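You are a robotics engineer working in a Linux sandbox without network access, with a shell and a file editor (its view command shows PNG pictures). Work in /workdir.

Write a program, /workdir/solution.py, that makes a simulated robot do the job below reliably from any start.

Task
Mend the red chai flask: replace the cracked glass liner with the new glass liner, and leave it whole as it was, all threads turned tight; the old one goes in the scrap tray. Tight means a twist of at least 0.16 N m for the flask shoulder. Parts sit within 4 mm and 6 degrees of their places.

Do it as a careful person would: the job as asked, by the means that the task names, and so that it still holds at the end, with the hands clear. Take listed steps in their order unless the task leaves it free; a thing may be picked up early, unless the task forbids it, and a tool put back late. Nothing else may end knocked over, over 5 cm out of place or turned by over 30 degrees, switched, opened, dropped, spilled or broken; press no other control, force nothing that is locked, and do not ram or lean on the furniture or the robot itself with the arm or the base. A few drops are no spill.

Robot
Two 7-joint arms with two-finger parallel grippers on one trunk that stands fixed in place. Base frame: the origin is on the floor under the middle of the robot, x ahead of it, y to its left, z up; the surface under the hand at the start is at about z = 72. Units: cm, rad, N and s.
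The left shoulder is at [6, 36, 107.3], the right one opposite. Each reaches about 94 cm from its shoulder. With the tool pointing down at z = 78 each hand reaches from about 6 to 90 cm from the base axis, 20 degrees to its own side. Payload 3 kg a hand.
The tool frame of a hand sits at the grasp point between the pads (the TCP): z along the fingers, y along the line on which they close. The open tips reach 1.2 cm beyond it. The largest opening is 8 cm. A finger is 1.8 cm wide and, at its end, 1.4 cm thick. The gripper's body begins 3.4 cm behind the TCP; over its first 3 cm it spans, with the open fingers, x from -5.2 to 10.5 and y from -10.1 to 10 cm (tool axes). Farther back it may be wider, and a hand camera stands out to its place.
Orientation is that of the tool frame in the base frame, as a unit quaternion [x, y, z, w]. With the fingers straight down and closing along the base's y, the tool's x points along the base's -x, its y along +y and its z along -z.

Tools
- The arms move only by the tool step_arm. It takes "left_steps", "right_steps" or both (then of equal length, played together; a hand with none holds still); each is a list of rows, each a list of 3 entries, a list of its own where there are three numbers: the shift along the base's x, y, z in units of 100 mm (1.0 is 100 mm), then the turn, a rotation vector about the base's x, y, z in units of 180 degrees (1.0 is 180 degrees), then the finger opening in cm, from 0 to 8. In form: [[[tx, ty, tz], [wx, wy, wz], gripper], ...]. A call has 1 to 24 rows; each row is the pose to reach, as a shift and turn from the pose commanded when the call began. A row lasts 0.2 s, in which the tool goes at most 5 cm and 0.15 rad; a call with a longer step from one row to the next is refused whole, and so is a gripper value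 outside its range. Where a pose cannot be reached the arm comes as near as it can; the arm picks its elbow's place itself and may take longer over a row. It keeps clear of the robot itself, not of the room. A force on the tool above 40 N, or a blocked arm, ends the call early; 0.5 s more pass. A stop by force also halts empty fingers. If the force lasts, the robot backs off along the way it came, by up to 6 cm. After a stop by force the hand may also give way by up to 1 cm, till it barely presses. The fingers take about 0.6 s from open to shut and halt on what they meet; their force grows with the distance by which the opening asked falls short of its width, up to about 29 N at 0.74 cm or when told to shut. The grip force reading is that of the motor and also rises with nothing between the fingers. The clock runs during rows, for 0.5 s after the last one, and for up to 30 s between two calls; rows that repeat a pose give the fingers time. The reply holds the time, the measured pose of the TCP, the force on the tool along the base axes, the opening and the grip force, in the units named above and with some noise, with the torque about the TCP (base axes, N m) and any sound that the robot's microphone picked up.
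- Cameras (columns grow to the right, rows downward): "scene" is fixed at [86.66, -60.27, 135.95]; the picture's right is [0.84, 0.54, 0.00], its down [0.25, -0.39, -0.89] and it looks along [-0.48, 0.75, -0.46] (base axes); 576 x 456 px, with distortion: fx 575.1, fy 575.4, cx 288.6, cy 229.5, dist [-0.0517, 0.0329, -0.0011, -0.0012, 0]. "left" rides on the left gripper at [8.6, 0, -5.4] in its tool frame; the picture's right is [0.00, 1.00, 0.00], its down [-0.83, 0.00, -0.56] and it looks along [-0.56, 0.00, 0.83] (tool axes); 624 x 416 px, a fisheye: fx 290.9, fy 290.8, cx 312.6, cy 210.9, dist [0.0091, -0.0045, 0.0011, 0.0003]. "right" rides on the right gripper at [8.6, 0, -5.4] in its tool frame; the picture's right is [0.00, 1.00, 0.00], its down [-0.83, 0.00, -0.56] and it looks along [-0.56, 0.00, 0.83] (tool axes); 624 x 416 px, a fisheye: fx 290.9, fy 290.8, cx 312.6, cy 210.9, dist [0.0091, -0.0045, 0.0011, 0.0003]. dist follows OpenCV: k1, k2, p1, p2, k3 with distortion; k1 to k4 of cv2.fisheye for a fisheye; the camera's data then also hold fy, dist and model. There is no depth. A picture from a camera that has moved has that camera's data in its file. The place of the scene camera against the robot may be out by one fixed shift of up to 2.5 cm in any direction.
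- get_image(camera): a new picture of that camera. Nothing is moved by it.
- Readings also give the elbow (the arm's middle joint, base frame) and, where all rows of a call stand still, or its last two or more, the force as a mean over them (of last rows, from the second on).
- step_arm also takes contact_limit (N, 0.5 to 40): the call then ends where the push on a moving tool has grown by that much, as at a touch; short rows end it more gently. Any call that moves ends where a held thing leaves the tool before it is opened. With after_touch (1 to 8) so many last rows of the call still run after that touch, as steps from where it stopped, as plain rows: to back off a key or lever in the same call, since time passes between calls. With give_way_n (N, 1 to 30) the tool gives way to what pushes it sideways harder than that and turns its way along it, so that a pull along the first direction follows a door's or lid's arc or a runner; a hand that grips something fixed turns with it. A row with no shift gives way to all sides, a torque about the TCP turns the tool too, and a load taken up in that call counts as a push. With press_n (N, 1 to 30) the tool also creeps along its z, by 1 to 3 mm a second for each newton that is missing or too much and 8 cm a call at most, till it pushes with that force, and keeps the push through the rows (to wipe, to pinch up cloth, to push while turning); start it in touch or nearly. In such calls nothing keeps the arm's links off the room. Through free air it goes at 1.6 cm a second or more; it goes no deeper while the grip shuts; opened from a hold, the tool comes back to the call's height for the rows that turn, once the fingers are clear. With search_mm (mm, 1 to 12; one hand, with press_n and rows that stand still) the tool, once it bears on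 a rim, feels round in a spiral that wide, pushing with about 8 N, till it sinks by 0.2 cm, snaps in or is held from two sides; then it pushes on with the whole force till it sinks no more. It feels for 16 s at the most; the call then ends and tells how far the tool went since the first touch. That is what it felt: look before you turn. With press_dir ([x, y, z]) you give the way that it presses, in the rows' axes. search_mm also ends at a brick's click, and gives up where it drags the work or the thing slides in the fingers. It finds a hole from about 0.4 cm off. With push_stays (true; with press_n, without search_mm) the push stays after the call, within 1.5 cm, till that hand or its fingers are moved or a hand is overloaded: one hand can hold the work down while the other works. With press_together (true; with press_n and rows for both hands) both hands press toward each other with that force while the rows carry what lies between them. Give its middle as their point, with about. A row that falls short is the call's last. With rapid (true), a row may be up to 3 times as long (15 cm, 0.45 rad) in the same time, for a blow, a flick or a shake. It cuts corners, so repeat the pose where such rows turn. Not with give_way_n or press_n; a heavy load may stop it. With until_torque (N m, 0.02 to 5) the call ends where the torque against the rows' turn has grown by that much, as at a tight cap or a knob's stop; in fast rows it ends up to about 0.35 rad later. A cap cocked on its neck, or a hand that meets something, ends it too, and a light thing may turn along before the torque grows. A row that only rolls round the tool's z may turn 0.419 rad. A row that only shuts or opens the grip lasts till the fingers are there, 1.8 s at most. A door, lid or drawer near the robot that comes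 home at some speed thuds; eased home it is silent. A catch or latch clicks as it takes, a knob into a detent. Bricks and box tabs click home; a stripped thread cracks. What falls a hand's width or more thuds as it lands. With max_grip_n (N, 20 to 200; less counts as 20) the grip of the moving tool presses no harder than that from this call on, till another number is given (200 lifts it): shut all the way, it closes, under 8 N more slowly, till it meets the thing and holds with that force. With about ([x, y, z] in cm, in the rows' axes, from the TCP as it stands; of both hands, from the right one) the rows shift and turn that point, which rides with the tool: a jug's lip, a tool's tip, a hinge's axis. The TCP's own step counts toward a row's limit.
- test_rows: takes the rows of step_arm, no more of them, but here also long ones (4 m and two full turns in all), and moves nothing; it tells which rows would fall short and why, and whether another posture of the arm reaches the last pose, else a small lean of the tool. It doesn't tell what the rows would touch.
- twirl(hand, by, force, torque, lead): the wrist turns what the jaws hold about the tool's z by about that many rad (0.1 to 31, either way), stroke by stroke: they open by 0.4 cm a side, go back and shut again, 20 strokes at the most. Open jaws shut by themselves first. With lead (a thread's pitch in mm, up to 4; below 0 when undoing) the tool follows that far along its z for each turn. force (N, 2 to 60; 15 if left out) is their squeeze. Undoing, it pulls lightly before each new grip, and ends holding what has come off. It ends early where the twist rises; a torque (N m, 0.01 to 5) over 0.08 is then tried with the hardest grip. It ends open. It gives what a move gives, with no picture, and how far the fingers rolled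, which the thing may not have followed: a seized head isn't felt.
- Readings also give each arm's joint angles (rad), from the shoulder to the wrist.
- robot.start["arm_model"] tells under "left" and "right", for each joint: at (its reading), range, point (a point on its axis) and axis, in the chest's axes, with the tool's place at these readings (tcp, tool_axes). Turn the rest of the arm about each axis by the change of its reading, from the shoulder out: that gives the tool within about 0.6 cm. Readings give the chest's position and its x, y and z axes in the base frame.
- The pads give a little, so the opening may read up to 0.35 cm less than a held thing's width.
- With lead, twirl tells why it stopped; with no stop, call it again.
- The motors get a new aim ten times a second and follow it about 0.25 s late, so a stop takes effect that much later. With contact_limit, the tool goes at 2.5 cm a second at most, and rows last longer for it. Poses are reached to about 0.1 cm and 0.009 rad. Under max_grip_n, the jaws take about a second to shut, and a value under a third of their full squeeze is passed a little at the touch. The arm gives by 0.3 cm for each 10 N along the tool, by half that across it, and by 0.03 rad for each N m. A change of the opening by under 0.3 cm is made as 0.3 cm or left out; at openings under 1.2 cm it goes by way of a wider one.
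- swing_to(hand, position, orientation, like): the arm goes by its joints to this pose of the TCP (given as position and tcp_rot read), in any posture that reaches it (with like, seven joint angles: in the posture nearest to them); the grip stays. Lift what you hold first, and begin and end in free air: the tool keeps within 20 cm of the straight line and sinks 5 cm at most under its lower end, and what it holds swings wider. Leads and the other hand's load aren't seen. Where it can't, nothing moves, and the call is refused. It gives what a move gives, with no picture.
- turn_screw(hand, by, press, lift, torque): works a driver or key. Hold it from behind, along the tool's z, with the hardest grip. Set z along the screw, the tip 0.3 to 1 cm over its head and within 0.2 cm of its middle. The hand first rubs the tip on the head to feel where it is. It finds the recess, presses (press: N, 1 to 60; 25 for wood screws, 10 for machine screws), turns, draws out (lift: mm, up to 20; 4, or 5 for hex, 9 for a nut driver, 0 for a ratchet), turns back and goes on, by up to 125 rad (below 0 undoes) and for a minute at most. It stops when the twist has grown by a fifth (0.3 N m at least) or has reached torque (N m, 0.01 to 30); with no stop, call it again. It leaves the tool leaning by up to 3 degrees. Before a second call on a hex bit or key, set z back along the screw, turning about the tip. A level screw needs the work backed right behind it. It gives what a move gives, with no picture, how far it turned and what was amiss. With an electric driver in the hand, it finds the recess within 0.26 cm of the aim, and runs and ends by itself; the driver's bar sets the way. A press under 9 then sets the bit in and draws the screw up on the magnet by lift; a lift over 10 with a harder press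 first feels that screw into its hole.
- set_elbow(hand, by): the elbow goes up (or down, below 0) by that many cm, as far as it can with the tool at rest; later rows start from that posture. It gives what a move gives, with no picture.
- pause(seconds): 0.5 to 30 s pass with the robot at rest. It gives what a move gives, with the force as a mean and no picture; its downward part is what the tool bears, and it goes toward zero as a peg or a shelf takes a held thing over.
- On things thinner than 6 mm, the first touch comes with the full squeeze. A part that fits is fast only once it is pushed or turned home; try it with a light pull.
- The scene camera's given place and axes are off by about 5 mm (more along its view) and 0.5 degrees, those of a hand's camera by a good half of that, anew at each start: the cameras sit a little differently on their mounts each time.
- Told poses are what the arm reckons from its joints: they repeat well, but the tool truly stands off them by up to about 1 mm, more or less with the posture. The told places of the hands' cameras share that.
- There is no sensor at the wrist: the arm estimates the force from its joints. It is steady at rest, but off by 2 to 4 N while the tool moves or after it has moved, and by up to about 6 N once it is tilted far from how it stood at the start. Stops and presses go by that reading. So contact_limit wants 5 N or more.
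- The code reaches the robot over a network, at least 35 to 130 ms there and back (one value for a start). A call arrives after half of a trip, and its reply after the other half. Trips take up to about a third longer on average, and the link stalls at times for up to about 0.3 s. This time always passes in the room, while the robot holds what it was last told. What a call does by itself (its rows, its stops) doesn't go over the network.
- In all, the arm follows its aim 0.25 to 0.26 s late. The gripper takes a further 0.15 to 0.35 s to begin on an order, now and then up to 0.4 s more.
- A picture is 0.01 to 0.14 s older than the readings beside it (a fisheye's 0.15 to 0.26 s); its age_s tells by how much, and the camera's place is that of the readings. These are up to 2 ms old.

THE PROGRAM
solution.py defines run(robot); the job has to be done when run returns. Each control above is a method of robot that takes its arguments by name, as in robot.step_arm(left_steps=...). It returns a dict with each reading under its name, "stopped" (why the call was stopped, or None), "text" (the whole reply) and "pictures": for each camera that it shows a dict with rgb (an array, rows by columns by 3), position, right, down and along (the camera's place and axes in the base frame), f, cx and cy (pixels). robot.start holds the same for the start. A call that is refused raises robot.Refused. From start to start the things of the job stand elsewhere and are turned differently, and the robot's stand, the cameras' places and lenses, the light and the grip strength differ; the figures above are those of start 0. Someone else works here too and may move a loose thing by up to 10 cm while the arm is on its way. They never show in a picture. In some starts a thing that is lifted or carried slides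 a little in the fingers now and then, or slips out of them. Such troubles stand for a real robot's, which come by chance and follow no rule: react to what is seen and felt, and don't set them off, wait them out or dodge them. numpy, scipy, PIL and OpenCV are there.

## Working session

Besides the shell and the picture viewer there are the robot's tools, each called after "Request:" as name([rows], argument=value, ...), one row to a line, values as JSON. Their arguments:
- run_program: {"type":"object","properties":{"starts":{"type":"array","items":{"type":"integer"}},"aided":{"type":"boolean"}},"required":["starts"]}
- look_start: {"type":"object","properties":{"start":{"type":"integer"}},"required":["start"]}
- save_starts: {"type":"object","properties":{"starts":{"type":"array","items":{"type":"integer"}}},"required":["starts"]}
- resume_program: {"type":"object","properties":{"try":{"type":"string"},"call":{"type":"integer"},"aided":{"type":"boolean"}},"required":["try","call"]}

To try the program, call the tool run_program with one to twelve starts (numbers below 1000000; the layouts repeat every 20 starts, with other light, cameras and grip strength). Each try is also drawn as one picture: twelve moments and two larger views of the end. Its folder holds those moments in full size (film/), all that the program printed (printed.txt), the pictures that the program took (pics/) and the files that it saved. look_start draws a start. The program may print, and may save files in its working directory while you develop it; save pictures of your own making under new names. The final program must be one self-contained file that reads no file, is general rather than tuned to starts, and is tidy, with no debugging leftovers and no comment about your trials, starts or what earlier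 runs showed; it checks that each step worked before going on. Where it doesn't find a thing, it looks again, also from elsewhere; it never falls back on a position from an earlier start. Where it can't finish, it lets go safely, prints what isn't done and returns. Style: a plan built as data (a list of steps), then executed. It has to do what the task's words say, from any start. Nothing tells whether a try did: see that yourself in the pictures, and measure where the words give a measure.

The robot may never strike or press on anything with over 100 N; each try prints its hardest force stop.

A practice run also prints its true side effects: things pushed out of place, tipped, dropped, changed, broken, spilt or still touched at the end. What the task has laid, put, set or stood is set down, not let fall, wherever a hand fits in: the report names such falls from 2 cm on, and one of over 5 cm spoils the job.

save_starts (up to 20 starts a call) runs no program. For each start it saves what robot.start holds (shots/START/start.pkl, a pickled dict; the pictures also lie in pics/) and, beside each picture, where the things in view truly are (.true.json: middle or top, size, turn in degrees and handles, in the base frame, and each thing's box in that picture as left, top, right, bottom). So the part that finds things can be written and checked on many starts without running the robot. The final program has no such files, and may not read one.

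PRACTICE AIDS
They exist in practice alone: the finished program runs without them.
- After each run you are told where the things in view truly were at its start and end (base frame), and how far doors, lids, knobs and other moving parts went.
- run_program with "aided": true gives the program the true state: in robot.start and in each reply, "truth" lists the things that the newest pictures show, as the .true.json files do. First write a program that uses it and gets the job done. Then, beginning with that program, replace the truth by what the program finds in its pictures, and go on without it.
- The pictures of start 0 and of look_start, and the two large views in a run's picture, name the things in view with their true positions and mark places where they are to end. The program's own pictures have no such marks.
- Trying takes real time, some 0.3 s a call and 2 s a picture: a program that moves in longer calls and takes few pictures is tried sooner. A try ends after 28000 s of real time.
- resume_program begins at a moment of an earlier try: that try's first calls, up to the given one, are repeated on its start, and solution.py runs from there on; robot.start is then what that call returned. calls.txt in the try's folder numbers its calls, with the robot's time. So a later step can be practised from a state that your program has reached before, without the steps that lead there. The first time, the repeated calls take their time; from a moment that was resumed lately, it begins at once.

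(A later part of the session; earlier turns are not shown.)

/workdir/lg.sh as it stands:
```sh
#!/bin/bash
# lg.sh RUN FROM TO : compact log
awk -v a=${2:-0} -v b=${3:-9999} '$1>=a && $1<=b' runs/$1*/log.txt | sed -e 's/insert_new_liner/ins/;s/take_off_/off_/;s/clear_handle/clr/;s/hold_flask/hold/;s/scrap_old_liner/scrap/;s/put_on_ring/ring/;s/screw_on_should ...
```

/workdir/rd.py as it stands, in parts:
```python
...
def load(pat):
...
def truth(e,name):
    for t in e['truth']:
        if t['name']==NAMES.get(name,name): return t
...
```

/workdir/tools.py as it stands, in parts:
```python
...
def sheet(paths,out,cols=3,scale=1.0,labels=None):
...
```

View /workdir/runs/033_start47/film.png

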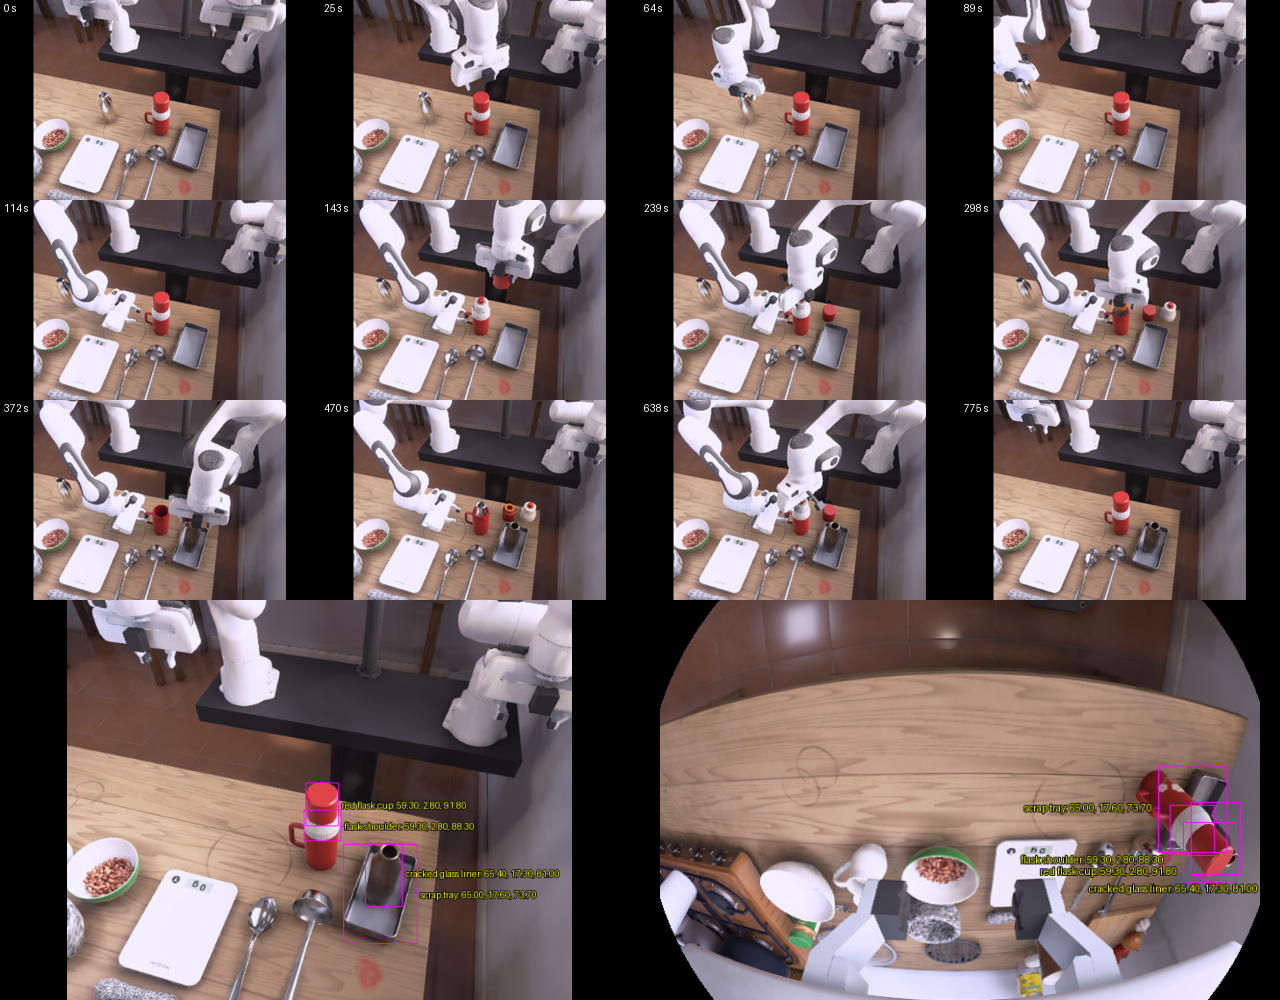

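Request:
run_program(starts=[59,60,61,62,63,64,65,66,67,68,69,70], aided=true)

```text
start 59: the program ran to its end; ended at 768 s after 397 calls; force stops 0; side effects: none; picture: runs/034_start59/film.png
truly, at the start (base frame, cm): new glass liner middle [41.5, -10.2, 80.6], turned -127.0 degrees; flask shoulder middle [44.5, 8.0, 88.3], turned -90.0 degrees; red flask cup middle [44.5, 8.0, 91.8], turned -90.0 degrees; scrap top [39.6, 24.6, 72.4], turned -100.0 degrees; scrap tray middle [39.6, 24.6, 73.7], turned -100.0 degrees; flask casing middle [44.5, 6.0, 79.0], turned -90.0 degrees
truly, at the end (base frame, cm): flask shoulder middle [44.3, 7.8, 88.3], turned -90.0 degrees; red flask cup middle [44.3, 7.8, 91.8], turned -87.0 degrees; cracked glass liner middle [40.1, 24.4, 81.0], turned -90.0 degrees; scrap top [39.6, 24.6, 72.4], turned -100.0 degrees; scrap tray middle [39.6, 24.6, 73.7], turned -100.0 degrees; groundnut bowl middle [62.5, -35.0, 75.4], turned 180.0 degrees; milk jug middle [61.5, -51.5, 77.0], turned -80.0 degrees; kitchen scale tare button middle [58.9, -21.0, 73.9], slid to -0.0 (shut 0.0, open 0.2); flask casing middle [44.3, 5.8, 79.0], turned -88.0 degrees
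truly, parts that move: kitchen scale tare button slides from 0 (shut) to 2 (open) mm: -0 at the start, -0 to -0 on the way, -0 at the end
sunk 0.76 92.55
The flask is mended.

start 60: the program ran to its end; ended at 746 s after 388 calls; force stops 0; side effects: none; picture: runs/034_start60/film.png
truly, at the start (base frame, cm): new glass liner middle [49.0, -12.8, 80.6], turned -1.0 degrees; flask shoulder middle [59.5, 3.0, 88.3], turned -90.0 degrees; red flask cup middle [59.5, 3.0, 91.8], turned -90.0 degrees; scrap top [64.1, 17.0, 72.4], turned -94.0 degrees
truly, at the end (base frame, cm): flask shoulder middle [59.5, 2.9, 88.3], turned -92.0 degrees; red flask cup middle [59.5, 2.9, 91.8], turned -88.0 degrees; cracked glass liner middle [64.6, 16.9, 81.0], turned -90.0 degrees; scrap top [64.1, 17.0, 72.4], turned -94.0 degrees; scrap tray middle [64.1, 17.0, 73.7], turned -94.0 degrees
truly, parts that move: kitchen scale tare button slides from 0 (shut) to 2 (open) mm: -0 at the start, -0 to -0 on the way, -0 at the end; left table drawer slides from 0 (shut) to 320 (open) mm: 0 at the start, 0 to 0 on the way, 0 at the end
sunk 0.74 92.56
The flask is mended.

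start 61: the program ran to its end; ended at 767 s after 375 calls; force stops 0; side effects: none; picture: runs/034_start61/film.png
truly, at the start (base frame, cm): new glass liner middle [54.7, -10.5, 80.6], turned -158.0 degrees; flask shoulder middle [49.5, 3.0, 88.3], turned -90.0 degrees; red flask cup middle [49.5, 3.0, 91.8], turned -90.0 degrees; scrap top [43.6, 20.7, 72.4], turned -91.0 degrees; scrap tray middle [43.6, 20.7, 73.7], turned -91.0 degrees; flask casing middle [49.5, 1.0, 79.0], turned -90.0 degrees; kitchen scale tare button middle [63.9, -26.0, 73.9], slid to -0.0 (shut 0.0, open 0.2)
truly, at the end (base frame, cm): flask shoulder middle [49.6, 2.8, 88.3], turned -93.0 degrees; red flask cup middle [49.6, 2.8, 91.8], turned -89.0 degrees; cracked glass liner middle [44.1, 20.6, 81.0], turned -90.0 degrees; scrap top [43.6, 20.7, 72.4], turned -91.0 degrees; scrap tray middle [43.6, 20.7, 73.7], turned -91.0 degrees; kitchen scale tare button middle [63.9, -26.0, 73.9], slid to -0.0 (shut 0.0, open 0.2); groundnut bowl middle [67.5, -40.0, 75.4], turned 180.0 degrees; milk jug middle [66.5, -56.5, 77.0], turned -80.0 degrees
truly, parts that move: kitchen scale tare button slides from 0 (shut) to 2 (open) mm: -0 at the start, -0 to -0 on the way, -0 at the end
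sunk 0.81 92.64
The flask is mended.

start 62: the program ran to its end; ended at 753 s after 390 calls; force stops 0; side effects: none; picture: runs/034_start62/film.png
truly, at the start (base frame, cm): new glass liner middle [48.1, 6.4, 80.6], turned 119.0 degrees; flask shoulder middle [59.5, 13.0, 88.3], turned -90.0 degrees; red flask cup middle [59.5, 13.0, 91.8], turned -90.0 degrees; scrap top [59.9, 29.7, 72.4], turned -86.0 degrees; kitchen scale tare button middle [73.9, -16.0, 73.9], slid to -0.0 (shut 0.0, open 0.2); flask casing middle [59.5, 11.0, 79.0], turned -90.0 degrees
truly, at the end (base frame, cm): flask shoulder middle [59.2, 12.9, 88.3], turned -89.0 degrees; red flask cup middle [59.2, 12.9, 91.8], turned -88.0 degrees; cracked glass liner middle [60.6, 30.0, 81.0], turned -87.0 degrees; scrap top [59.9, 29.7, 72.4], turned -86.0 degrees; scrap tray middle [59.9, 29.7, 73.7], turned -86.0 degrees; flask casing middle [59.4, 10.9, 79.0], turned -85.0 degrees
truly, parts that move: kitchen scale tare button slides from 0 (shut) to 2 (open) mm: -0 at the start, -0 to -0 on the way, -0 at the end; left table drawer slides from 0 (shut) to 320 (open) mm: 0 at the start, 0 to 0 on the way, 0 at the end
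the shoulder slipped out of the fingers
sunk 0.77 92.62
The flask is mended.

start 63: the program ran to its end; ended at 784 s after 412 calls; force stops 0; side effects: none; picture: runs/034_start63/film.png
truly, at the start (base frame, cm): new glass liner middle [61.6, -7.9, 80.6], turned -165.0 degrees; flask shoulder middle [59.5, 8.0, 88.3], turned -90.0 degrees; red flask cup middle [59.5, 8.0, 91.8], turned -90.0 degrees; scrap top [55.8, 18.8, 72.4], turned -89.0 degrees; flask casing middle [59.5, 6.0, 79.0], turned -90.0 degrees; scrap tray middle [55.8, 18.8, 73.7], turned -89.0 degrees; ladle middle [86.0, 10.0, 76.4], turned 180.0 degrees
truly, at the end (base frame, cm): flask shoulder middle [59.5, 7.9, 88.3], turned -47.0 degrees; red flask cup middle [59.5, 7.9, 91.8], turned -87.0 degrees; cracked glass liner middle [55.6, 18.7, 81.0], turned -90.0 degrees; scrap top [55.8, 18.8, 72.4], turned -89.0 degrees; scrap tray middle [55.8, 18.8, 73.7], turned -89.0 degrees; flask casing middle [59.5, 5.9, 79.0], turned -91.0 degrees
truly, parts that move: kitchen scale tare button slides from 0 (shut) to 2 (open) mm: -0 at the start, -0 to -0 on the way, -0 at the end
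the new liner slipped out of the fingers
sunk 0.74 92.45
The flask is mended.

start 64: the program ran to its end; ended at 729 s after 379 calls; force stops 0; side effects: none; picture: runs/034_start64/film.png
truly, at the start (base frame, cm): new glass liner middle [50.5, -22.6, 80.6], turned -39.0 degrees; flask shoulder middle [49.5, 3.0, 88.3], turned -90.0 degrees; red flask cup middle [49.5, 3.0, 91.8], turned -90.0 degrees; scrap top [56.2, 21.9, 72.4], turned -90.0 degrees; flask casing middle [49.5, 1.0, 79.0], turned -90.0 degrees; kitchen scale tare button middle [63.9, -26.0, 73.9], slid to -0.0 (shut 0.0, open 0.2)
truly, at the end (base frame, cm): flask shoulder middle [49.9, 3.1, 88.3], turned -91.0 degrees; red flask cup middle [49.9, 3.1, 91.8], turned -86.0 degrees; cracked glass liner middle [56.4, 21.9, 81.0], turned -89.0 degrees; scrap top [56.2, 21.9, 72.4], turned -90.0 degrees; scrap tray middle [56.2, 21.9, 73.7], turned -90.0 degrees; kitchen scale tare button middle [63.9, -26.0, 73.9], slid to -0.0 (shut 0.0, open 0.2); groundnut bowl middle [67.5, -40.0, 75.4], turned 180.0 degrees; milk jug middle [66.5, -56.5, 77.0], turned -80.0 degrees
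truly, parts that move: kitchen scale tare button slides from 0 (shut) to 2 (open) mm: -0 at the start, -0 to -0 on the way, -0 at the end
sunk 0.76 92.51
The flask is mended.

start 65: the program ran to its end; ended at 812 s after 433 calls; force stops 1, the hardest at 48 N; side effects: none; picture: runs/034_start65/film.png
truly, at the start (base frame, cm): new glass liner middle [35.1, -12.4, 80.6], turned -49.0 degrees; flask shoulder middle [44.5, 3.0, 88.3], turned -90.0 degrees; red flask cup middle [44.5, 3.0, 91.8], turned -90.0 degrees; scrap top [38.7, 16.1, 72.4], turned -85.0 degrees; flask casing middle [44.5, 1.0, 79.0], turned -90.0 degrees; kitchen scale tare button middle [58.9, -26.0, 73.9], slid to -0.0 (shut 0.0, open 0.2)
truly, at the end (base frame, cm): flask shoulder middle [44.4, 2.8, 88.3], turned -90.0 degrees; red flask cup middle [44.4, 2.8, 91.8], turned -86.0 degrees; cracked glass liner middle [39.2, 15.9, 81.0], turned -90.0 degrees; scrap top [38.7, 16.1, 72.4], turned -85.0 degrees; groundnut bowl middle [62.5, -40.0, 75.4], turned 180.0 degrees; kitchen scale tare button middle [58.9, -26.0, 73.9], slid to -0.0 (shut 0.0, open 0.2); scrap tray middle [38.7, 16.1, 73.7], turned -85.0 degrees; milk jug middle [61.5, -56.5, 77.0], turned -80.0 degrees; kitchen scale middle [67.5, -20.5, 72.9], turned -90.0 degrees
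truly, parts that move: kitchen scale tare button slides from 0 (shut) to 2 (open) mm: -0 at the start, -0 to -0 on the way, -0 at the end
sunk 0.8 92.66
The flask is mended.

start 66: the program ran to its end; ended at 765 s after 387 calls; force stops 0; side effects: none; picture: runs/034_start66/film.png
truly, at the start (base frame, cm): new glass liner middle [43.2, -14.4, 80.6], turned -116.0 degrees; flask shoulder middle [44.5, 3.0, 88.3], turned -90.0 degrees; red flask cup middle [44.5, 3.0, 91.8], turned -90.0 degrees; scrap top [39.8, 18.0, 72.4], turned -71.0 degrees; kitchen scale tare button middle [58.9, -26.0, 73.9], slid to -0.0 (shut 0.0, open 0.2); kitchen scale middle [67.5, -20.5, 72.9], turned -90.0 degrees; groundnut bowl middle [62.5, -40.0, 75.4], turned 180.0 degrees; flask casing middle [44.5, 1.0, 79.0], turned -90.0 degrees; pestle middle [82.5, -22.0, 73.9], turned -85.0 degrees; scrap tray middle [39.8, 18.0, 73.7], turned -71.0 degrees; serving spoon middle [71.0, -5.0, 73.1], turned 180.0 degrees; mortar middle [77.5, -42.5, 76.5], turned 180.0 degrees; ladle middle [71.0, 5.0, 76.4], turned 180.0 degrees; utensil crock middle [95.0, -8.0, 80.0], turned 180.0 degrees
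truly, at the end (base frame, cm): flask shoulder middle [44.6, 2.8, 88.3], turned -91.0 degrees; red flask cup middle [44.6, 2.8, 91.8], turned -88.0 degrees; cracked glass liner middle [40.2, 18.4, 81.0], turned -90.0 degrees; scrap top [39.8, 18.0, 72.4], turned -71.0 degrees; groundnut bowl middle [62.5, -40.0, 75.4], turned 180.0 degrees; kitchen scale tare button middle [58.9, -26.0, 73.9], slid to -0.0 (shut 0.0, open 0.2); scrap tray middle [39.8, 18.0, 73.7], turned -71.0 degrees; milk jug middle [61.5, -56.5, 77.0], turned -80.0 degrees; kitchen scale middle [67.5, -20.5, 72.9], turned -90.0 degrees
truly, parts that move: kitchen scale tare button slides from 0 (shut) to 2 (open) mm: -0 at the start, -0 to -0 on the way, -0 at the end
sunk 0.82 92.62
The flask is mended.

start 67: the program ran to its end; ended at 798 s after 401 calls; force stops 0; side effects: none; picture: runs/034_start67/film.png
truly, at the start (base frame, cm): new glass liner middle [59.8, -22.0, 80.6], turned -155.0 degrees; flask shoulder middle [59.5, 3.0, 88.3], turned -90.0 degrees; red flask cup middle [59.5, 3.0, 91.8], turned -90.0 degrees; scrap top [65.0, 17.6, 72.4], turned -96.0 degrees; scrap tray middle [65.0, 17.6, 73.7], turned -96.0 degrees; kitchen scale tare button middle [73.9, -26.0, 73.9], slid to -0.0 (shut 0.0, open 0.2); flask casing middle [59.5, 1.0, 79.0], turned -90.0 degrees; ladle middle [86.0, 5.0, 76.4], turned 180.0 degrees; groundnut bowl middle [77.5, -40.0, 75.4], turned 180.0 degrees
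truly, at the end (base frame, cm): flask shoulder middle [59.7, 3.0, 88.3], turned -94.0 degrees; red flask cup middle [59.7, 3.0, 91.8], turned -93.0 degrees; cracked glass liner middle [65.6, 17.6, 81.0], turned -89.0 degrees; scrap top [65.0, 17.6, 72.4], turned -96.0 degrees; scrap tray middle [65.0, 17.6, 73.7], turned -96.0 degrees
truly, parts that move: kitchen scale tare button slides from 0 (shut) to 2 (open) mm: -0 at the start, -0 to -0 on the way, -0 at the end; left table drawer slides from 0 (shut) to 320 (open) mm: 0 at the start, 0 to 0 on the way, 0 at the end
sunk 0.82 92.58
The flask is mended.

start 68: the program ran to its end; ended at 815 s after 411 calls; force stops 0; side effects: none; picture: runs/034_start68/film.png
truly, at the start (base frame, cm): new glass liner middle [47.1, -8.9, 80.6], turned -67.0 degrees; flask shoulder middle [54.5, 8.0, 88.3], turned -90.0 degrees; red flask cup middle [54.5, 8.0, 91.8], turned -90.0 degrees; scrap top [49.9, 23.5, 72.4], turned -105.0 degrees; flask casing middle [54.5, 6.0, 79.0], turned -90.0 degrees; scrap tray middle [49.9, 23.5, 73.7], turned -105.0 degrees
truly, at the end (base frame, cm): flask shoulder middle [52.7, 7.5, 88.3], turned 93.0 degrees; red flask cup middle [52.7, 7.5, 91.8], turned 166.0 degrees; cracked glass liner middle [50.3, 23.1, 81.0], turned -77.0 degrees; scrap top [49.9, 23.5, 72.4], turned -105.0 degrees; scrap tray middle [49.9, 23.5, 73.7], turned -105.0 degrees; flask casing middle [52.7, 5.5, 79.0], turned -88.0 degrees; groundnut bowl middle [72.5, -35.0, 75.4], turned 180.0 degrees; milk jug middle [71.5, -51.5, 77.0], turned -80.0 degrees; kitchen scale tare button middle [68.9, -21.0, 73.9], slid to -0.0 (shut 0.0, open 0.2)
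truly, parts that move: kitchen scale tare button slides from 0 (shut) to 2 (open) mm: -0 at the start, -0 to -0 on the way, -0 at the end; left table drawer slides from 0 (shut) to 320 (open) mm: 0 at the start, 0 to 0 on the way, 0 at the end
the shoulder slipped out of the fingers
sunk 0.8 92.61
The flask is mended.

start 69: the program ran to its end; ended at 865 s after 440 calls; force stops 0; side effects: none; picture: runs/034_start69/film.png
truly, at the start (base frame, cm): new glass liner middle [58.2, -10.8, 80.6], turned -161.0 degrees; flask shoulder middle [59.5, 3.0, 88.3], turned -90.0 degrees; red flask cup middle [59.5, 3.0, 91.8], turned -90.0 degrees; scrap top [53.9, 20.4, 72.4], turned -86.0 degrees; scrap tray middle [53.9, 20.4, 73.7], turned -86.0 degrees; flask casing middle [59.5, 1.0, 79.0], turned -90.0 degrees
truly, at the end (base frame, cm): flask shoulder middle [59.5, 3.0, 88.3], turned -91.0 degrees; red flask cup middle [59.5, 3.0, 91.8], turned -99.0 degrees; cracked glass liner middle [54.2, 20.4, 81.0], turned -88.0 degrees; scrap top [53.9, 20.4, 72.4], turned -86.0 degrees; scrap tray middle [53.9, 20.4, 73.7], turned -86.0 degrees
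truly, parts that move: kitchen scale tare button slides from 0 (shut) to 2 (open) mm: -0 at the start, -0 to -0 on the way, -0 at the end
the new liner slipped out of the fingers
the cup slipped out of the fingers
the cup slipped out of the fingers
sunk 0.79 92.58
The flask is mended.

start 70: the program ran to its end; ended at 790 s after 418 calls; force stops 0; side effects: none; picture: runs/034_start70/film.png
truly, at the start (base frame, cm): new glass liner middle [36.7, -15.9, 80.6], turned 157.0 degrees; flask shoulder middle [44.5, 3.0, 88.3], turned -90.0 degrees; red flask cup middle [44.5, 3.0, 91.8], turned -90.0 degrees; scrap top [41.0, 16.9, 72.4], turned -72.0 degrees
truly, at the end (base frame, cm): flask shoulder middle [44.4, 2.9, 88.3], turned -85.0 degrees; red flask cup middle [44.4, 2.9, 91.8], turned -87.0 degrees; cracked glass liner middle [40.9, 16.6, 81.0], turned -89.0 degrees; scrap top [41.0, 16.9, 72.4], turned -72.0 degrees; groundnut bowl middle [62.5, -40.0, 75.4], turned 180.0 degrees; kitchen scale tare button middle [58.9, -26.0, 73.9], slid to -0.0 (shut 0.0, open 0.2); scrap tray middle [41.0, 16.9, 73.7], turned -72.0 degrees; milk jug middle [61.5, -56.5, 77.0], turned -80.0 degrees; kitchen scale middle [67.5, -20.5, 72.9], turned -90.0 degrees
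truly, parts that move: kitchen scale tare button slides from 0 (shut) to 2 (open) mm: -0 at the start, -0 to -0 on the way, -0 at the end
sunk 0.83 92.59
The flask is mended.
```

```bash
cd /workdir && grep -h "twirl" runs/034_*/log.txt | grep screw_on | sed -e "s/screw_on_shoulder l twirl//; s/'force': 20, 'lead': 4, 'torque': 0.25//" | cut -c1-260; echo; grep -nE "left the tool|INHAND|40 N|above" runs/034_*/log.txt | sed 's/runs.034_//; s/.log.txt:[0-9]*:/ /' | cut -c1-190
```

```text
338  654.7  [44.21 7.92 90.96] w 6.97 0.0 F [0 -2 -0] {'by': 20, } STOP the twist at the wrist rose to the torque asked for ['fingers rolled: 12.409', 'strokes: 6']
339  667.5  [44.30 7.89 90.96] w 6.97 0.1 F [-0 -3 -1] {'by': 8, } STOP the twist at the wrist rose to the torque asked for ['fingers rolled: 0.017', 'strokes: 2']
335  634.5  [59.38 3.03 91.01] w 7.0 0.1 F [-1 -1 0] {'by': 20, } STOP the twist at the wrist rose to the torque asked for ['fingers rolled: 12.514', 'strokes: 6']
336  647.2  [59.42 3.05 91.05] w 7.0 0.1 F [-1 -1 -0] {'by': 8, } STOP the twist at the wrist rose to the torque asked for ['fingers rolled: 0.035', 'strokes: 2']
320  656.9  [49.44 2.95 90.90] w 6.98 0.0 F [1 2 -2] {'by': 20, } STOP the twist at the wrist rose to the torque asked for ['fingers rolled: 12.392', 'strokes: 6']
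321  669.7  [49.49 2.97 90.93] w 6.98 0.1 F [-0 1 -2] {'by': 8, } STOP the twist at the wrist rose to the torque asked for ['fingers rolled: 0.017', 'strokes: 2']
338  649.6  [59.27 12.85 91.05] w 6.97 0.1 F [-0 0 1] {'by': 20, } STOP the twist at the wrist rose to the torque asked for ['fingers rolled: 12.497', 'strokes: 6']
339  661.9  [59.29 12.89 91.05] w 6.99 0.0 F [2 -2 2] {'by': 8, } STOP the twist at the wrist rose to the torque asked for ['fingers rolled: 0.035', 'strokes: 2']
354  673.0  [59.26 7.99 90.99] w 6.7 0.0 F [0 0 0] {'by': 20, } STOP the twist at the wrist rose to the torque asked for ['fingers rolled: 12.479', 'strokes: 6']
355  685.4  [59.35 8.01 91.07] w 6.8 0.0 F [0 0 -1] {'by': 8, } STOP the twist at the wrist rose to the torque asked for ['fingers rolled: 0.035', 'strokes: 2']
326  627.2  [49.71 2.97 90.90] w 6.98 0.0 F [0 1 1] {'by': 20, } STOP the twist at the wrist rose to the torque asked for ['fingers rolled: 12.392', 'strokes: 6']
327  639.8  [49.80 2.92 90.96] w 6.98 0.1 F [-0 -0 1] {'by': 8, } STOP the twist at the wrist rose to the torque asked for ['fingers rolled: 0.017', 'strokes: 2']
375  699.6  [44.27 2.89 91.08] w 6.95 0.1 F [-0 0 0] {'by': 20, } STOP the twist at the wrist rose to the torque asked for ['fingers rolled: 12.392', 'strokes: 6']
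376  711.8  [44.31 2.83 91.09] w 6.97 0.0 F [-1 -0 -1] {'by': 8, } STOP the twist at the wrist rose to the torque asked for ['fingers rolled: 0.017', 'strokes: 2']
327  650.4  [44.59 2.80 90.96] w 6.95 0.0 F [0 -1 0] {'by': 20, } STOP the twist at the wrist rose to the torque asked for ['fingers rolled: 12.392', 'strokes: 6']
328  663.2  [44.64 2.84 90.99] w 6.95 0.1 F [-0 -1 2] {'by': 8, } STOP the twist at the wrist rose to the torque asked for ['fingers rolled: 0.017', 'strokes: 2']
333  662.5  [59.48 2.92 91.03] w 6.97 0.1 F [-0 0 -1] {'by': 20, } STOP the twist at the wrist rose to the torque asked for ['fingers rolled: 12.497', 'strokes: 6']
334  674.9  [59.58 2.93 91.07] w 6.97 0.1 F [-0 1 -0] {'by': 8, } STOP the twist at the wrist rose to the torque asked for ['fingers rolled: 0.035', 'strokes: 2']
351  697.6  [52.60 7.37 90.98] w 6.9 0.1 F [0 0 -0] {'by': 20, } STOP the twist at the wrist rose to the torque asked for ['fingers rolled: 12.217', 'strokes: 6']
352  710.3  [52.59 7.35 91.00] w 6.79 0.1 F [1 -0 1] {'by': 8, } STOP the twist at the wrist rose to the torque asked for ['fingers rolled: 0.035', 'strokes: 2']
383  752.6  [59.31 2.77 91.13] w 6.91 0.1 F [-0 1 1] {'by': 20, } STOP the twist at the wrist rose to the torque asked for ['fingers rolled: 12.043', 'strokes: 6']
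384  765.5  [59.35 2.81 91.15] w 6.79 0.0 F [1 -1 0] {'by': 8, } STOP the twist at the wrist rose to the torque asked for ['fingers rolled: 0.035', 'strokes: 2']
359  676.3  [44.63 3.00 91.06] w 6.93 0.1 F [-1 -1 0] {'by': 20, } STOP the twist at the wrist rose to the torque asked for ['fingers rolled: 12.392', 'strokes: 6']
360  689.3  [44.62 3.07 91.08] w 6.93 0.1 F [-2 -2 1] {'by': 8, } STOP the twist at the wrist rose to the torque asked for ['fingers rolled: 0.035', 'strokes: 2']

start62 285  520.4 screw_on_shoulder/put/carry l  [77.43 27.55 80.96] w 5.23 0.0 F [0 -1 2]  STOP stopped in row 4 (left hand): the held thing left the tool; the commanded pose is now the  
start63  37   73.6 clear_handle/put/carry r  [61.40 -15.57 90.85] w 3.37 0.0 F [1 1 -1]  STOP stopped in row 5 (right hand): the held thing left the tool; the commanded pose is now the 
start64 272  499.1    INHAND seal ring est [0.00 0.00 0.00] pitch 90.0 true [0.06 -0.03 -0.11] tilt 2
start65 161  328.1    INHAND seal ring est [-0.00 -0.00 -0.14] pitch 92.4 true [-0.20 0.06 -0.06] tilt 0
start67  87  171.2    INHAND cup est [-0.56 0.00 0.51] pitch 94.0 true [-0.08 0.00 0.04] tilt 0
start67 356  709.8    INHAND cup est [0.50 -0.00 -0.40] pitch 86.2 true [-0.01 0.05 0.04] tilt 0
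start67 362  724.6    INHAND cup est [0.52 -0.00 -0.47] pitch 85.9 true [0.17 -0.01 -0.22] tilt 3
start67 367  731.7    INHAND cup est [0.53 0.00 -0.47] pitch 85.6 true [0.12 0.04 -0.19] tilt 4
start67 372  739.4    INHAND cup est [0.00 -0.00 -0.00] pitch 90.0 true [0.14 0.03 -0.17] tilt 4
start68 113  287.2    INHAND shoulder est [0.00 0.00 0.00] pitch 90.0 true [-0.26 -0.04 0.29] tilt 1
start68 118  294.9    INHAND shoulder est [0.00 0.00 0.00] pitch 90.0 true [-0.31 -0.01 0.30] tilt 1
start68 278  542.8    INHAND seal ring est [-0.17 0.00 0.45] pitch 90.9 true [-0.05 -0.03 0.28] tilt 1
start68 302  575.1 screw_on_shoulder/put/carry l  [41.83 10.90 82.39] w 5.26 0.0 F [-1 -2 -1]  STOP stopped in row 5 (left hand): the held thing left the tool; the commanded pose is now the 
start69  36   73.9 clear_handle/put/carry r  [58.15 -10.94 90.86] w 3.1 0.0 F [1 0 -1]  STOP stopped in row 4 (right hand): the held thing left the tool; the commanded pose is now the 
start69  86  164.9 take_off_cup/put/carry l  [59.44 3.00 101.33] w 6.0 0.2 F [-0 -3 0]  STOP stopped in row 8 (left hand): the held thing left the tool; the commanded pose is now the  
start69 104  194.3 take_off_cup/put/carry l  [59.42 2.95 98.32] w 5.98 0.0 F [1 -0 1]  STOP stopped in row 5 (left hand): the held thing left the tool; the commanded pose is now the  
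start69 324  616.8    INHAND seal ring est [-0.39 -0.00 0.34] pitch 93.6 true [0.02 0.06 -0.06] tilt 1
start69 329  624.5    INHAND seal ring est [0.00 -0.00 0.00] pitch 90.0 true [-0.07 0.04 -0.22] tilt 6
start70 297  541.5    INHAND seal ring est [0.17 0.00 -0.06] pitch 88.1 true [0.13 0.13 -0.05] tilt 1
```

```bash
cd /workdir && grep -h "STOP" runs/034_start65/log.txt | grep -v "changed by as much" | cut -c1-250; echo; grep -h " T flask casing\| T flask shoulder" runs/034_start68/log.txt | cut -c1-140; echo;  grep -h " T flask shoulder" runs/034_start63/log.txt | cut -c1-140; python3 - <<'EOF'
from rd import *
for r in ('034_start63','034_start68','034_start69','034_start59'):
    print(r,[(e['n'],truth(e,'shoulder')['yaw'],truth(e,'shoulder')['foot_top_z'][1]) for e in load(r) if truth(e,'shoulder')][-16:])
EOF
```

```text
 34   68.9 clear_handle/fetch/grasp r  [35.00 -12.40 88.44] w 3.63 20.3 F [2 -1 0]  STOP stopped in row 4 (right hand): the force on the tool passed its limit at 48 N (the reading 
375  699.6 screw_on_shoulder l twirl [44.27 2.89 91.08] w 6.95 0.1 F [-0 0 0] {'by': 20, 'force': 20, 'lead': 4, 'torque': 0.25} STOP the twist at the wrist rose to the torque asked for ['fingers rolled: 12.392', 'strokes: 6']
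376  711.8 screw_on_shoulder l twirl [44.31 2.83 91.09] w 6.97 0.0 F [-1 -0 -1] {'by': 8, 'force': 20, 'lead': 4, 'torque': 0.25} STOP the twist at the wrist rose to the torque asked for ['fingers rolled: 0.017', 'strokes: 2']

102  271.5       T flask shoulder [54.5, 8.0, 88.3] -> [53.4, 7.4, 90.4] yaw -13.0 tilt 0
102  271.5       T flask casing [54.5, 6.0, 79.0] -> [53.3, 5.4, 79.0] yaw -76.0 tilt 0
113  287.2       T flask shoulder [53.4, 7.4, 90.4] -> [41.8, 11.0, 78.1] yaw 66.0 tilt 1
118  294.9       T flask shoulder [41.8, 11.0, 78.1] -> [41.8, 11.0, 76.7] yaw 66.0 tilt 1
125  306.5       T flask shoulder [41.8, 11.0, 76.7] -> [41.8, 10.9, 75.7] yaw 66.0 tilt 0
248  507.0       T flask casing [53.3, 5.4, 79.0] -> [52.6, 5.5, 79.0] yaw -86.0 tilt 0
333  619.5       T flask shoulder [41.8, 10.9, 75.7] -> [52.5, 7.4, 96.6] yaw 96.0 tilt 0
341  636.9       T flask shoulder [52.5, 7.4, 96.6] -> [52.5, 7.5, 89.1] yaw 96.0 tilt 0
356  717.6       T flask shoulder [52.5, 7.5, 89.1] -> [52.7, 7.5, 88.3] yaw 93.0 tilt 0

119  274.6       T flask shoulder [59.5, 8.0, 88.3] -> [59.4, 8.0, 90.4] yaw -29.0 tilt 0
134  294.3       T flask shoulder [59.4, 8.0, 90.4] -> [68.6, 28.9, 78.4] yaw -91.0 tilt 0
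141  307.1       T flask shoulder [68.6, 28.9, 78.4] -> [68.6, 28.9, 75.7] yaw -91.0 tilt 0
336  593.0       T flask shoulder [68.6, 28.9, 75.7] -> [59.3, 8.0, 96.6] yaw -45.0 tilt 0
344  610.5       T flask shoulder [59.3, 8.0, 96.6] -> [59.4, 8.0, 89.1] yaw -44.0 tilt 0
359  692.5       T flask shoulder [59.4, 8.0, 89.1] -> [59.5, 7.9, 88.3] yaw -47.0 tilt 0
034_start63 [(345, -44.0, 92.8), (346, -44.0, 92.8), (347, -44.0, 92.8), (349, -44.0, 92.8), (359, -47.0, 92.0), (360, -47.0, 92.0), (363, -47.0, 92.0), (365, -47.0, 92.0), (370, -47.0, 92.0), (383, -47.0, 92.0), (391, -47.0, 92.0), (392, -47.0, 92.0), (397, -47.0, 92.0), (405, -47.0, 92.0), (408, -47.0, 92.0), (411, -47.0, 92.0)]
034_start68 [(346, 96.0, 92.8), (356, 93.0, 92.0), (357, 93.0, 92.0), (360, 93.0, 92.0), (362, 93.0, 92.0), (365, 93.0, 92.0), (369, 93.0, 92.0), (371, 93.0, 92.0), (376, 93.0, 92.0), (381, 93.0, 92.0), (389, 93.0, 92.0), (390, 93.0, 92.0), (396, 93.0, 92.0), (404, 93.0, 92.0), (407, 93.0, 92.0), (410, 93.0, 92.0)]
034_start69 [(374, -90.0, 92.8), (375, -90.0, 92.8), (376, -90.0, 92.8), (378, -90.0, 92.8), (388, -91.0, 92.0), (389, -91.0, 92.0), (392, -91.0, 92.0), (394, -91.0, 92.0), (399, -91.0, 92.0), (412, -91.0, 92.0), (420, -91.0, 92.0), (421, -91.0, 92.0), (426, -91.0, 92.0), (434, -91.0, 92.0), (436, -91.0, 92.0), (439, -91.0, 92.0)]
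034_start59 [(329, -89.0, 92.8), (330, -89.0, 92.8), (331, -89.0, 92.8), (333, -89.0, 92.8), (343, -91.0, 92.0), (344, -91.0, 92.0), (347, -91.0, 92.0), (349, -91.0, 92.0), (354, -91.0, 92.0), (367, -91.0, 92.0), (375, -90.0, 92.0), (376, -90.0, 92.0), (382, -90.0, 92.0), (390, -90.0, 92.0), (393, -90.0, 92.0), (396, -90.0, 92.0)]
```

```bash
cd /workdir && ./lg.sh 034_start65 24 42 220; grep "^34\b\|^ *34 " runs/034_start65/calls.txt | cut -c1-400; echo; ./lg.sh 034_start68 94 104 260
```

```text
 24 49.8 survey l [43.96 36.03 108.03] w 8.0 0.1 F [-2 0 -0] 
 24 49.8 ===== clear the way to the handle
 25 57.9 clr/sight r [34.90 -12.42 98.53] w 8.0 0.1 F [2 -0 -0] 
 26 58.8 clr/sight r [34.99 -12.48 97.51] w 8.0 0.0 F [0 -0 -0] 
 27 58.8 locate new liner [35.03 -12.42 89.20] err [-0.07 -0.02 0.00] sup 0.61
 28 58.8 locate new liner [35.02 -12.42 89.20] err [-0.08 -0.02 0.00] sup 0.60
 29 61.2 clr/fetch/grasp r [34.99 -12.34 92.18] w 8.0 0.0 F [1 1 -1] 
 31 62.4 clr/fetch/grasp r [35.07 -12.45 91.69] w 8.0 0.1 F [0 1 -0] 
 32 64.2 clr/fetch/grasp r [34.99 -12.39 89.41] w 8.0 0.1 F [2 -2 -1] L9 
 33 67.2 clr/fetch/grasp r [34.98 -12.47 88.40] w 8.0 0.0 F [2 -0 -2] L6 
 34 68.9 clr/fetch/grasp r [35.00 -12.40 88.44] w 3.63 20.3 F [2 -1 0] STOP r4 the force on the tool passed its limit at 48 N (the reading 
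 36 70.8 clr/put/carry r [34.99 -12.45 90.92] w 3.63 16.9 F [0 0 -2] 
 37 75.4 clr/put/carry r [41.55 -44.52 90.92] w 3.63 17.0 F [0 -0 -2] 
 38 75.4 T new glass liner [35.1, -12.4, 80.6] -> [41.7, -44.6, 83.1] yaw -65.0 tilt 1
 39 76.9 clr/put/lower r [41.49 -44.44 90.92] w 3.63 17.3 F [0 0 -2] 
 40 78.3 clr/put/lower r [41.53 -44.47 89.68] w 3.63 17.1 F [0 0 -2] L9 
 41 82.3 clr/put/lower r [41.51 -44.54 88.44] w 3.63 17.7 F [1 0 1] L7 STOP r17 touch
 42 83.7 clr/put r [41.52 -44.53 88.44] w 8.0 0.0 F [1 0 0] 
34 68.9 s step_arm

 95 170.8 off_shoulder/grasp l [54.62 7.89 96.39] w 8.0 0.0 F [0 0 -1] 
 96 173.3 off_shoulder/grasp l [54.53 7.85 91.88] w 8.0 0.1 F [2 0 2] L9 
 97 176.1 off_shoulder/grasp l [54.49 7.89 90.86] w 8.0 0.0 F [1 0 1] L6 
 98 178.0 off_shoulder/grasp l [54.51 7.93 90.90] w 5.5 18.2 F [1 1 1] 
 99 267.4 off_shoulder l twirl [53.29 7.66 92.14] w 7.02 0.9 F [-1 0 -0] {'by': -16, 'force': 25, 'lead': -4} STOP it turns too hard, or the strokes slip, at about 1.10 N m ['fingers rolled: -14.382', 'strokes: 8']
100 268.9 off_shoulder l [53.20 7.63 92.14] w 5.46 18.8 F [-3 1 1] 
101 271.5 off_shoulder l [53.37 7.70 93.30] w 5.46 19.3 F [0 -1 -2] L10 
102 271.5 T flask stopper [54.5, 8.0, 92.3] -> [53.5, 7.4, 94.3] yaw -13.0 tilt 0
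102 271.5 T flask shoulder [54.5, 8.0, 88.3] -> [53.4, 7.4, 90.4] yaw -13.0 tilt 0
102 271.5 T flask casing [54.5, 6.0, 79.0] -> [53.3, 5.4, 79.0] yaw -76.0 tilt 0
103 274.1 off_shoulder/put/carry l [53.33 7.70 99.29] w 5.46 18.8 F [1 -3 -2] 
104 276.2 off_shoulder/put/carry l [46.84 9.48 99.31] w 5.46 19.2 F [2 -1 0] 
```

```bash
cd /workdir && grep -h "twirl" runs/034_*/log.txt runs/030_*/log.txt | grep take_off | sed -e "s/take_off_shoulder l twirl//; s/{.*}//" | cut -c1-200; ls runs/034_start68/film; python3 - <<'EOF'
from rd import *; from tools import sheet
P=[e for e in load('034_start68') if 88<e['n']<108]
print([e['n'] for e in P])
import glob
F=sorted(glob.glob('runs/034_start68/film/*'))
sheet([e['file'] for e in P][-2:]+F[5:7],'tmp/a.png',cols=2)
EOF
```

```text
 97  242.8  [44.43 7.97 91.68] w 6.97 0.1 F [0 -2 -0]   ['fingers rolled: -13.439', 'strokes: 5']
 91  229.9  [59.37 3.03 92.23] w 5.49 20.9 F [-2 -1 -1]  STOP it has come off its thread and is still held ['fingers rolled: -13.614', 'strokes: 5']
 95  246.0  [49.48 3.00 91.80] w 6.98 0.0 F [-1 1 -0]   ['fingers rolled: -13.439', 'strokes: 5']
 95  235.1  [59.41 12.97 92.27] w 5.49 22.4 F [-0 -1 -0]  STOP it has come off its thread and is still held ['fingers rolled: -13.788', 'strokes: 5']
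116  270.4  [59.35 7.99 91.81] w 6.98 0.1 F [-0 -1 1]   ['fingers rolled: -13.614', 'strokes: 5']
 98  235.5  [49.63 3.02 92.22] w 5.47 20.5 F [-1 -1 1]  STOP it has come off its thread and is still held ['fingers rolled: -13.439', 'strokes: 5']
 97  241.8  [44.45 3.04 91.81] w 6.97 0.1 F [-2 0 -1]   ['fingers rolled: -13.439', 'strokes: 5']
 97  242.4  [44.48 3.00 92.34] w 5.47 22.2 F [-1 -1 -1]  STOP it has come off its thread and is still held ['fingers rolled: -13.439', 'strokes: 5']
104  259.3  [59.48 2.96 92.30] w 5.49 20.2 F [-0 -1 -1]  STOP it has come off its thread and is still held ['fingers rolled: -13.614', 'strokes: 5']
 99  267.4  [53.29 7.66 92.14] w 7.02 0.9 F [-1 0 -0]  STOP it turns too hard, or the strokes slip, at about 1.10 N m ['fingers rolled: -14.382', 'strokes: 8']
149  338.4  [59.40 2.95 92.21] w 5.47 22.0 F [1 -1 0]  STOP it has come off its thread and is still held ['fingers rolled: -13.631', 'strokes: 6']
103  249.2  [44.62 2.94 92.18] w 5.46 24.7 F [-0 -0 -2]  STOP it has come off its thread and is still held ['fingers rolled: -13.456', 'strokes: 6']
 90  243.3  [59.41 2.89 92.34] w 5.48 21.3 F [1 -1 -1]  STOP it has come off its thread and is still held ['fingers rolled: -13.614', 'strokes: 5']
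 89  239.5  [54.52 7.93 92.26] w 5.47 23.6 F [-1 -0 -2]  STOP it has come off its thread and is still held ['fingers rolled: -13.614', 'strokes: 5']
115  268.0  [59.38 2.97 92.27] w 5.49 24.9 F [0 0 -0]  STOP it has come off its thread and is still held ['fingers rolled: -13.614', 'strokes: 5']
107  268.1  [44.43 2.95 91.76] w 6.98 0.0 F [2 -2 2]   ['fingers rolled: -13.456', 'strokes: 6']
 90  238.0  [49.52 2.98 92.20] w 5.49 22.0 F [0 3 0]  STOP it has come off its thread and is still held ['fingers rolled: -13.439', 'strokes: 5']
 89  244.4  [54.46 8.07 91.73] w 6.98 0.1 F [-1 0 -2]   ['fingers rolled: -13.614', 'strokes: 5']
 89  242.2  [49.50 3.00 91.74] w 7.0 0.0 F [0 1 -0]   ['fingers rolled: -13.439', 'strokes: 5']
 91  241.0  [54.52 3.05 92.26] w 5.47 20.1 F [0 0 -3]  STOP it has come off its thread and is still held ['fingers rolled: -13.439', 'strokes: 5']
 72  208.7  [54.54 12.92 92.29] w 5.47 23.2 F [0 -0 -0]  STOP it has come off its thread and is still held ['fingers rolled: -13.788', 'strokes: 5']
 90  241.7  [44.45 3.04 92.16] w 5.48 20.4 F [-0 -0 -2]  STOP it has come off its thread and is still held ['fingers rolled: -13.439', 'strokes: 5']
 89  241.2  [44.40 13.05 92.13] w 5.47 22.9 F [-1 -3 -2]  STOP it has come off its thread and is still held ['fingers rolled: -13.614', 'strokes: 5']
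 89  238.2  [54.43 2.92 92.15] w 5.47 22.6 F [-1 0 -3]  STOP it has come off its thread and is still held ['fingers rolled: -13.614', 'strokes: 5']
00_0s.png
01_25s.png
02_57s.png
03_85s.png
04_116s.png
05_146s.png
06_283s.png
07_356s.png
08_443s.png
09_554s.png
10_698s.png
11_815s.png
[89, 92, 94, 102]
```

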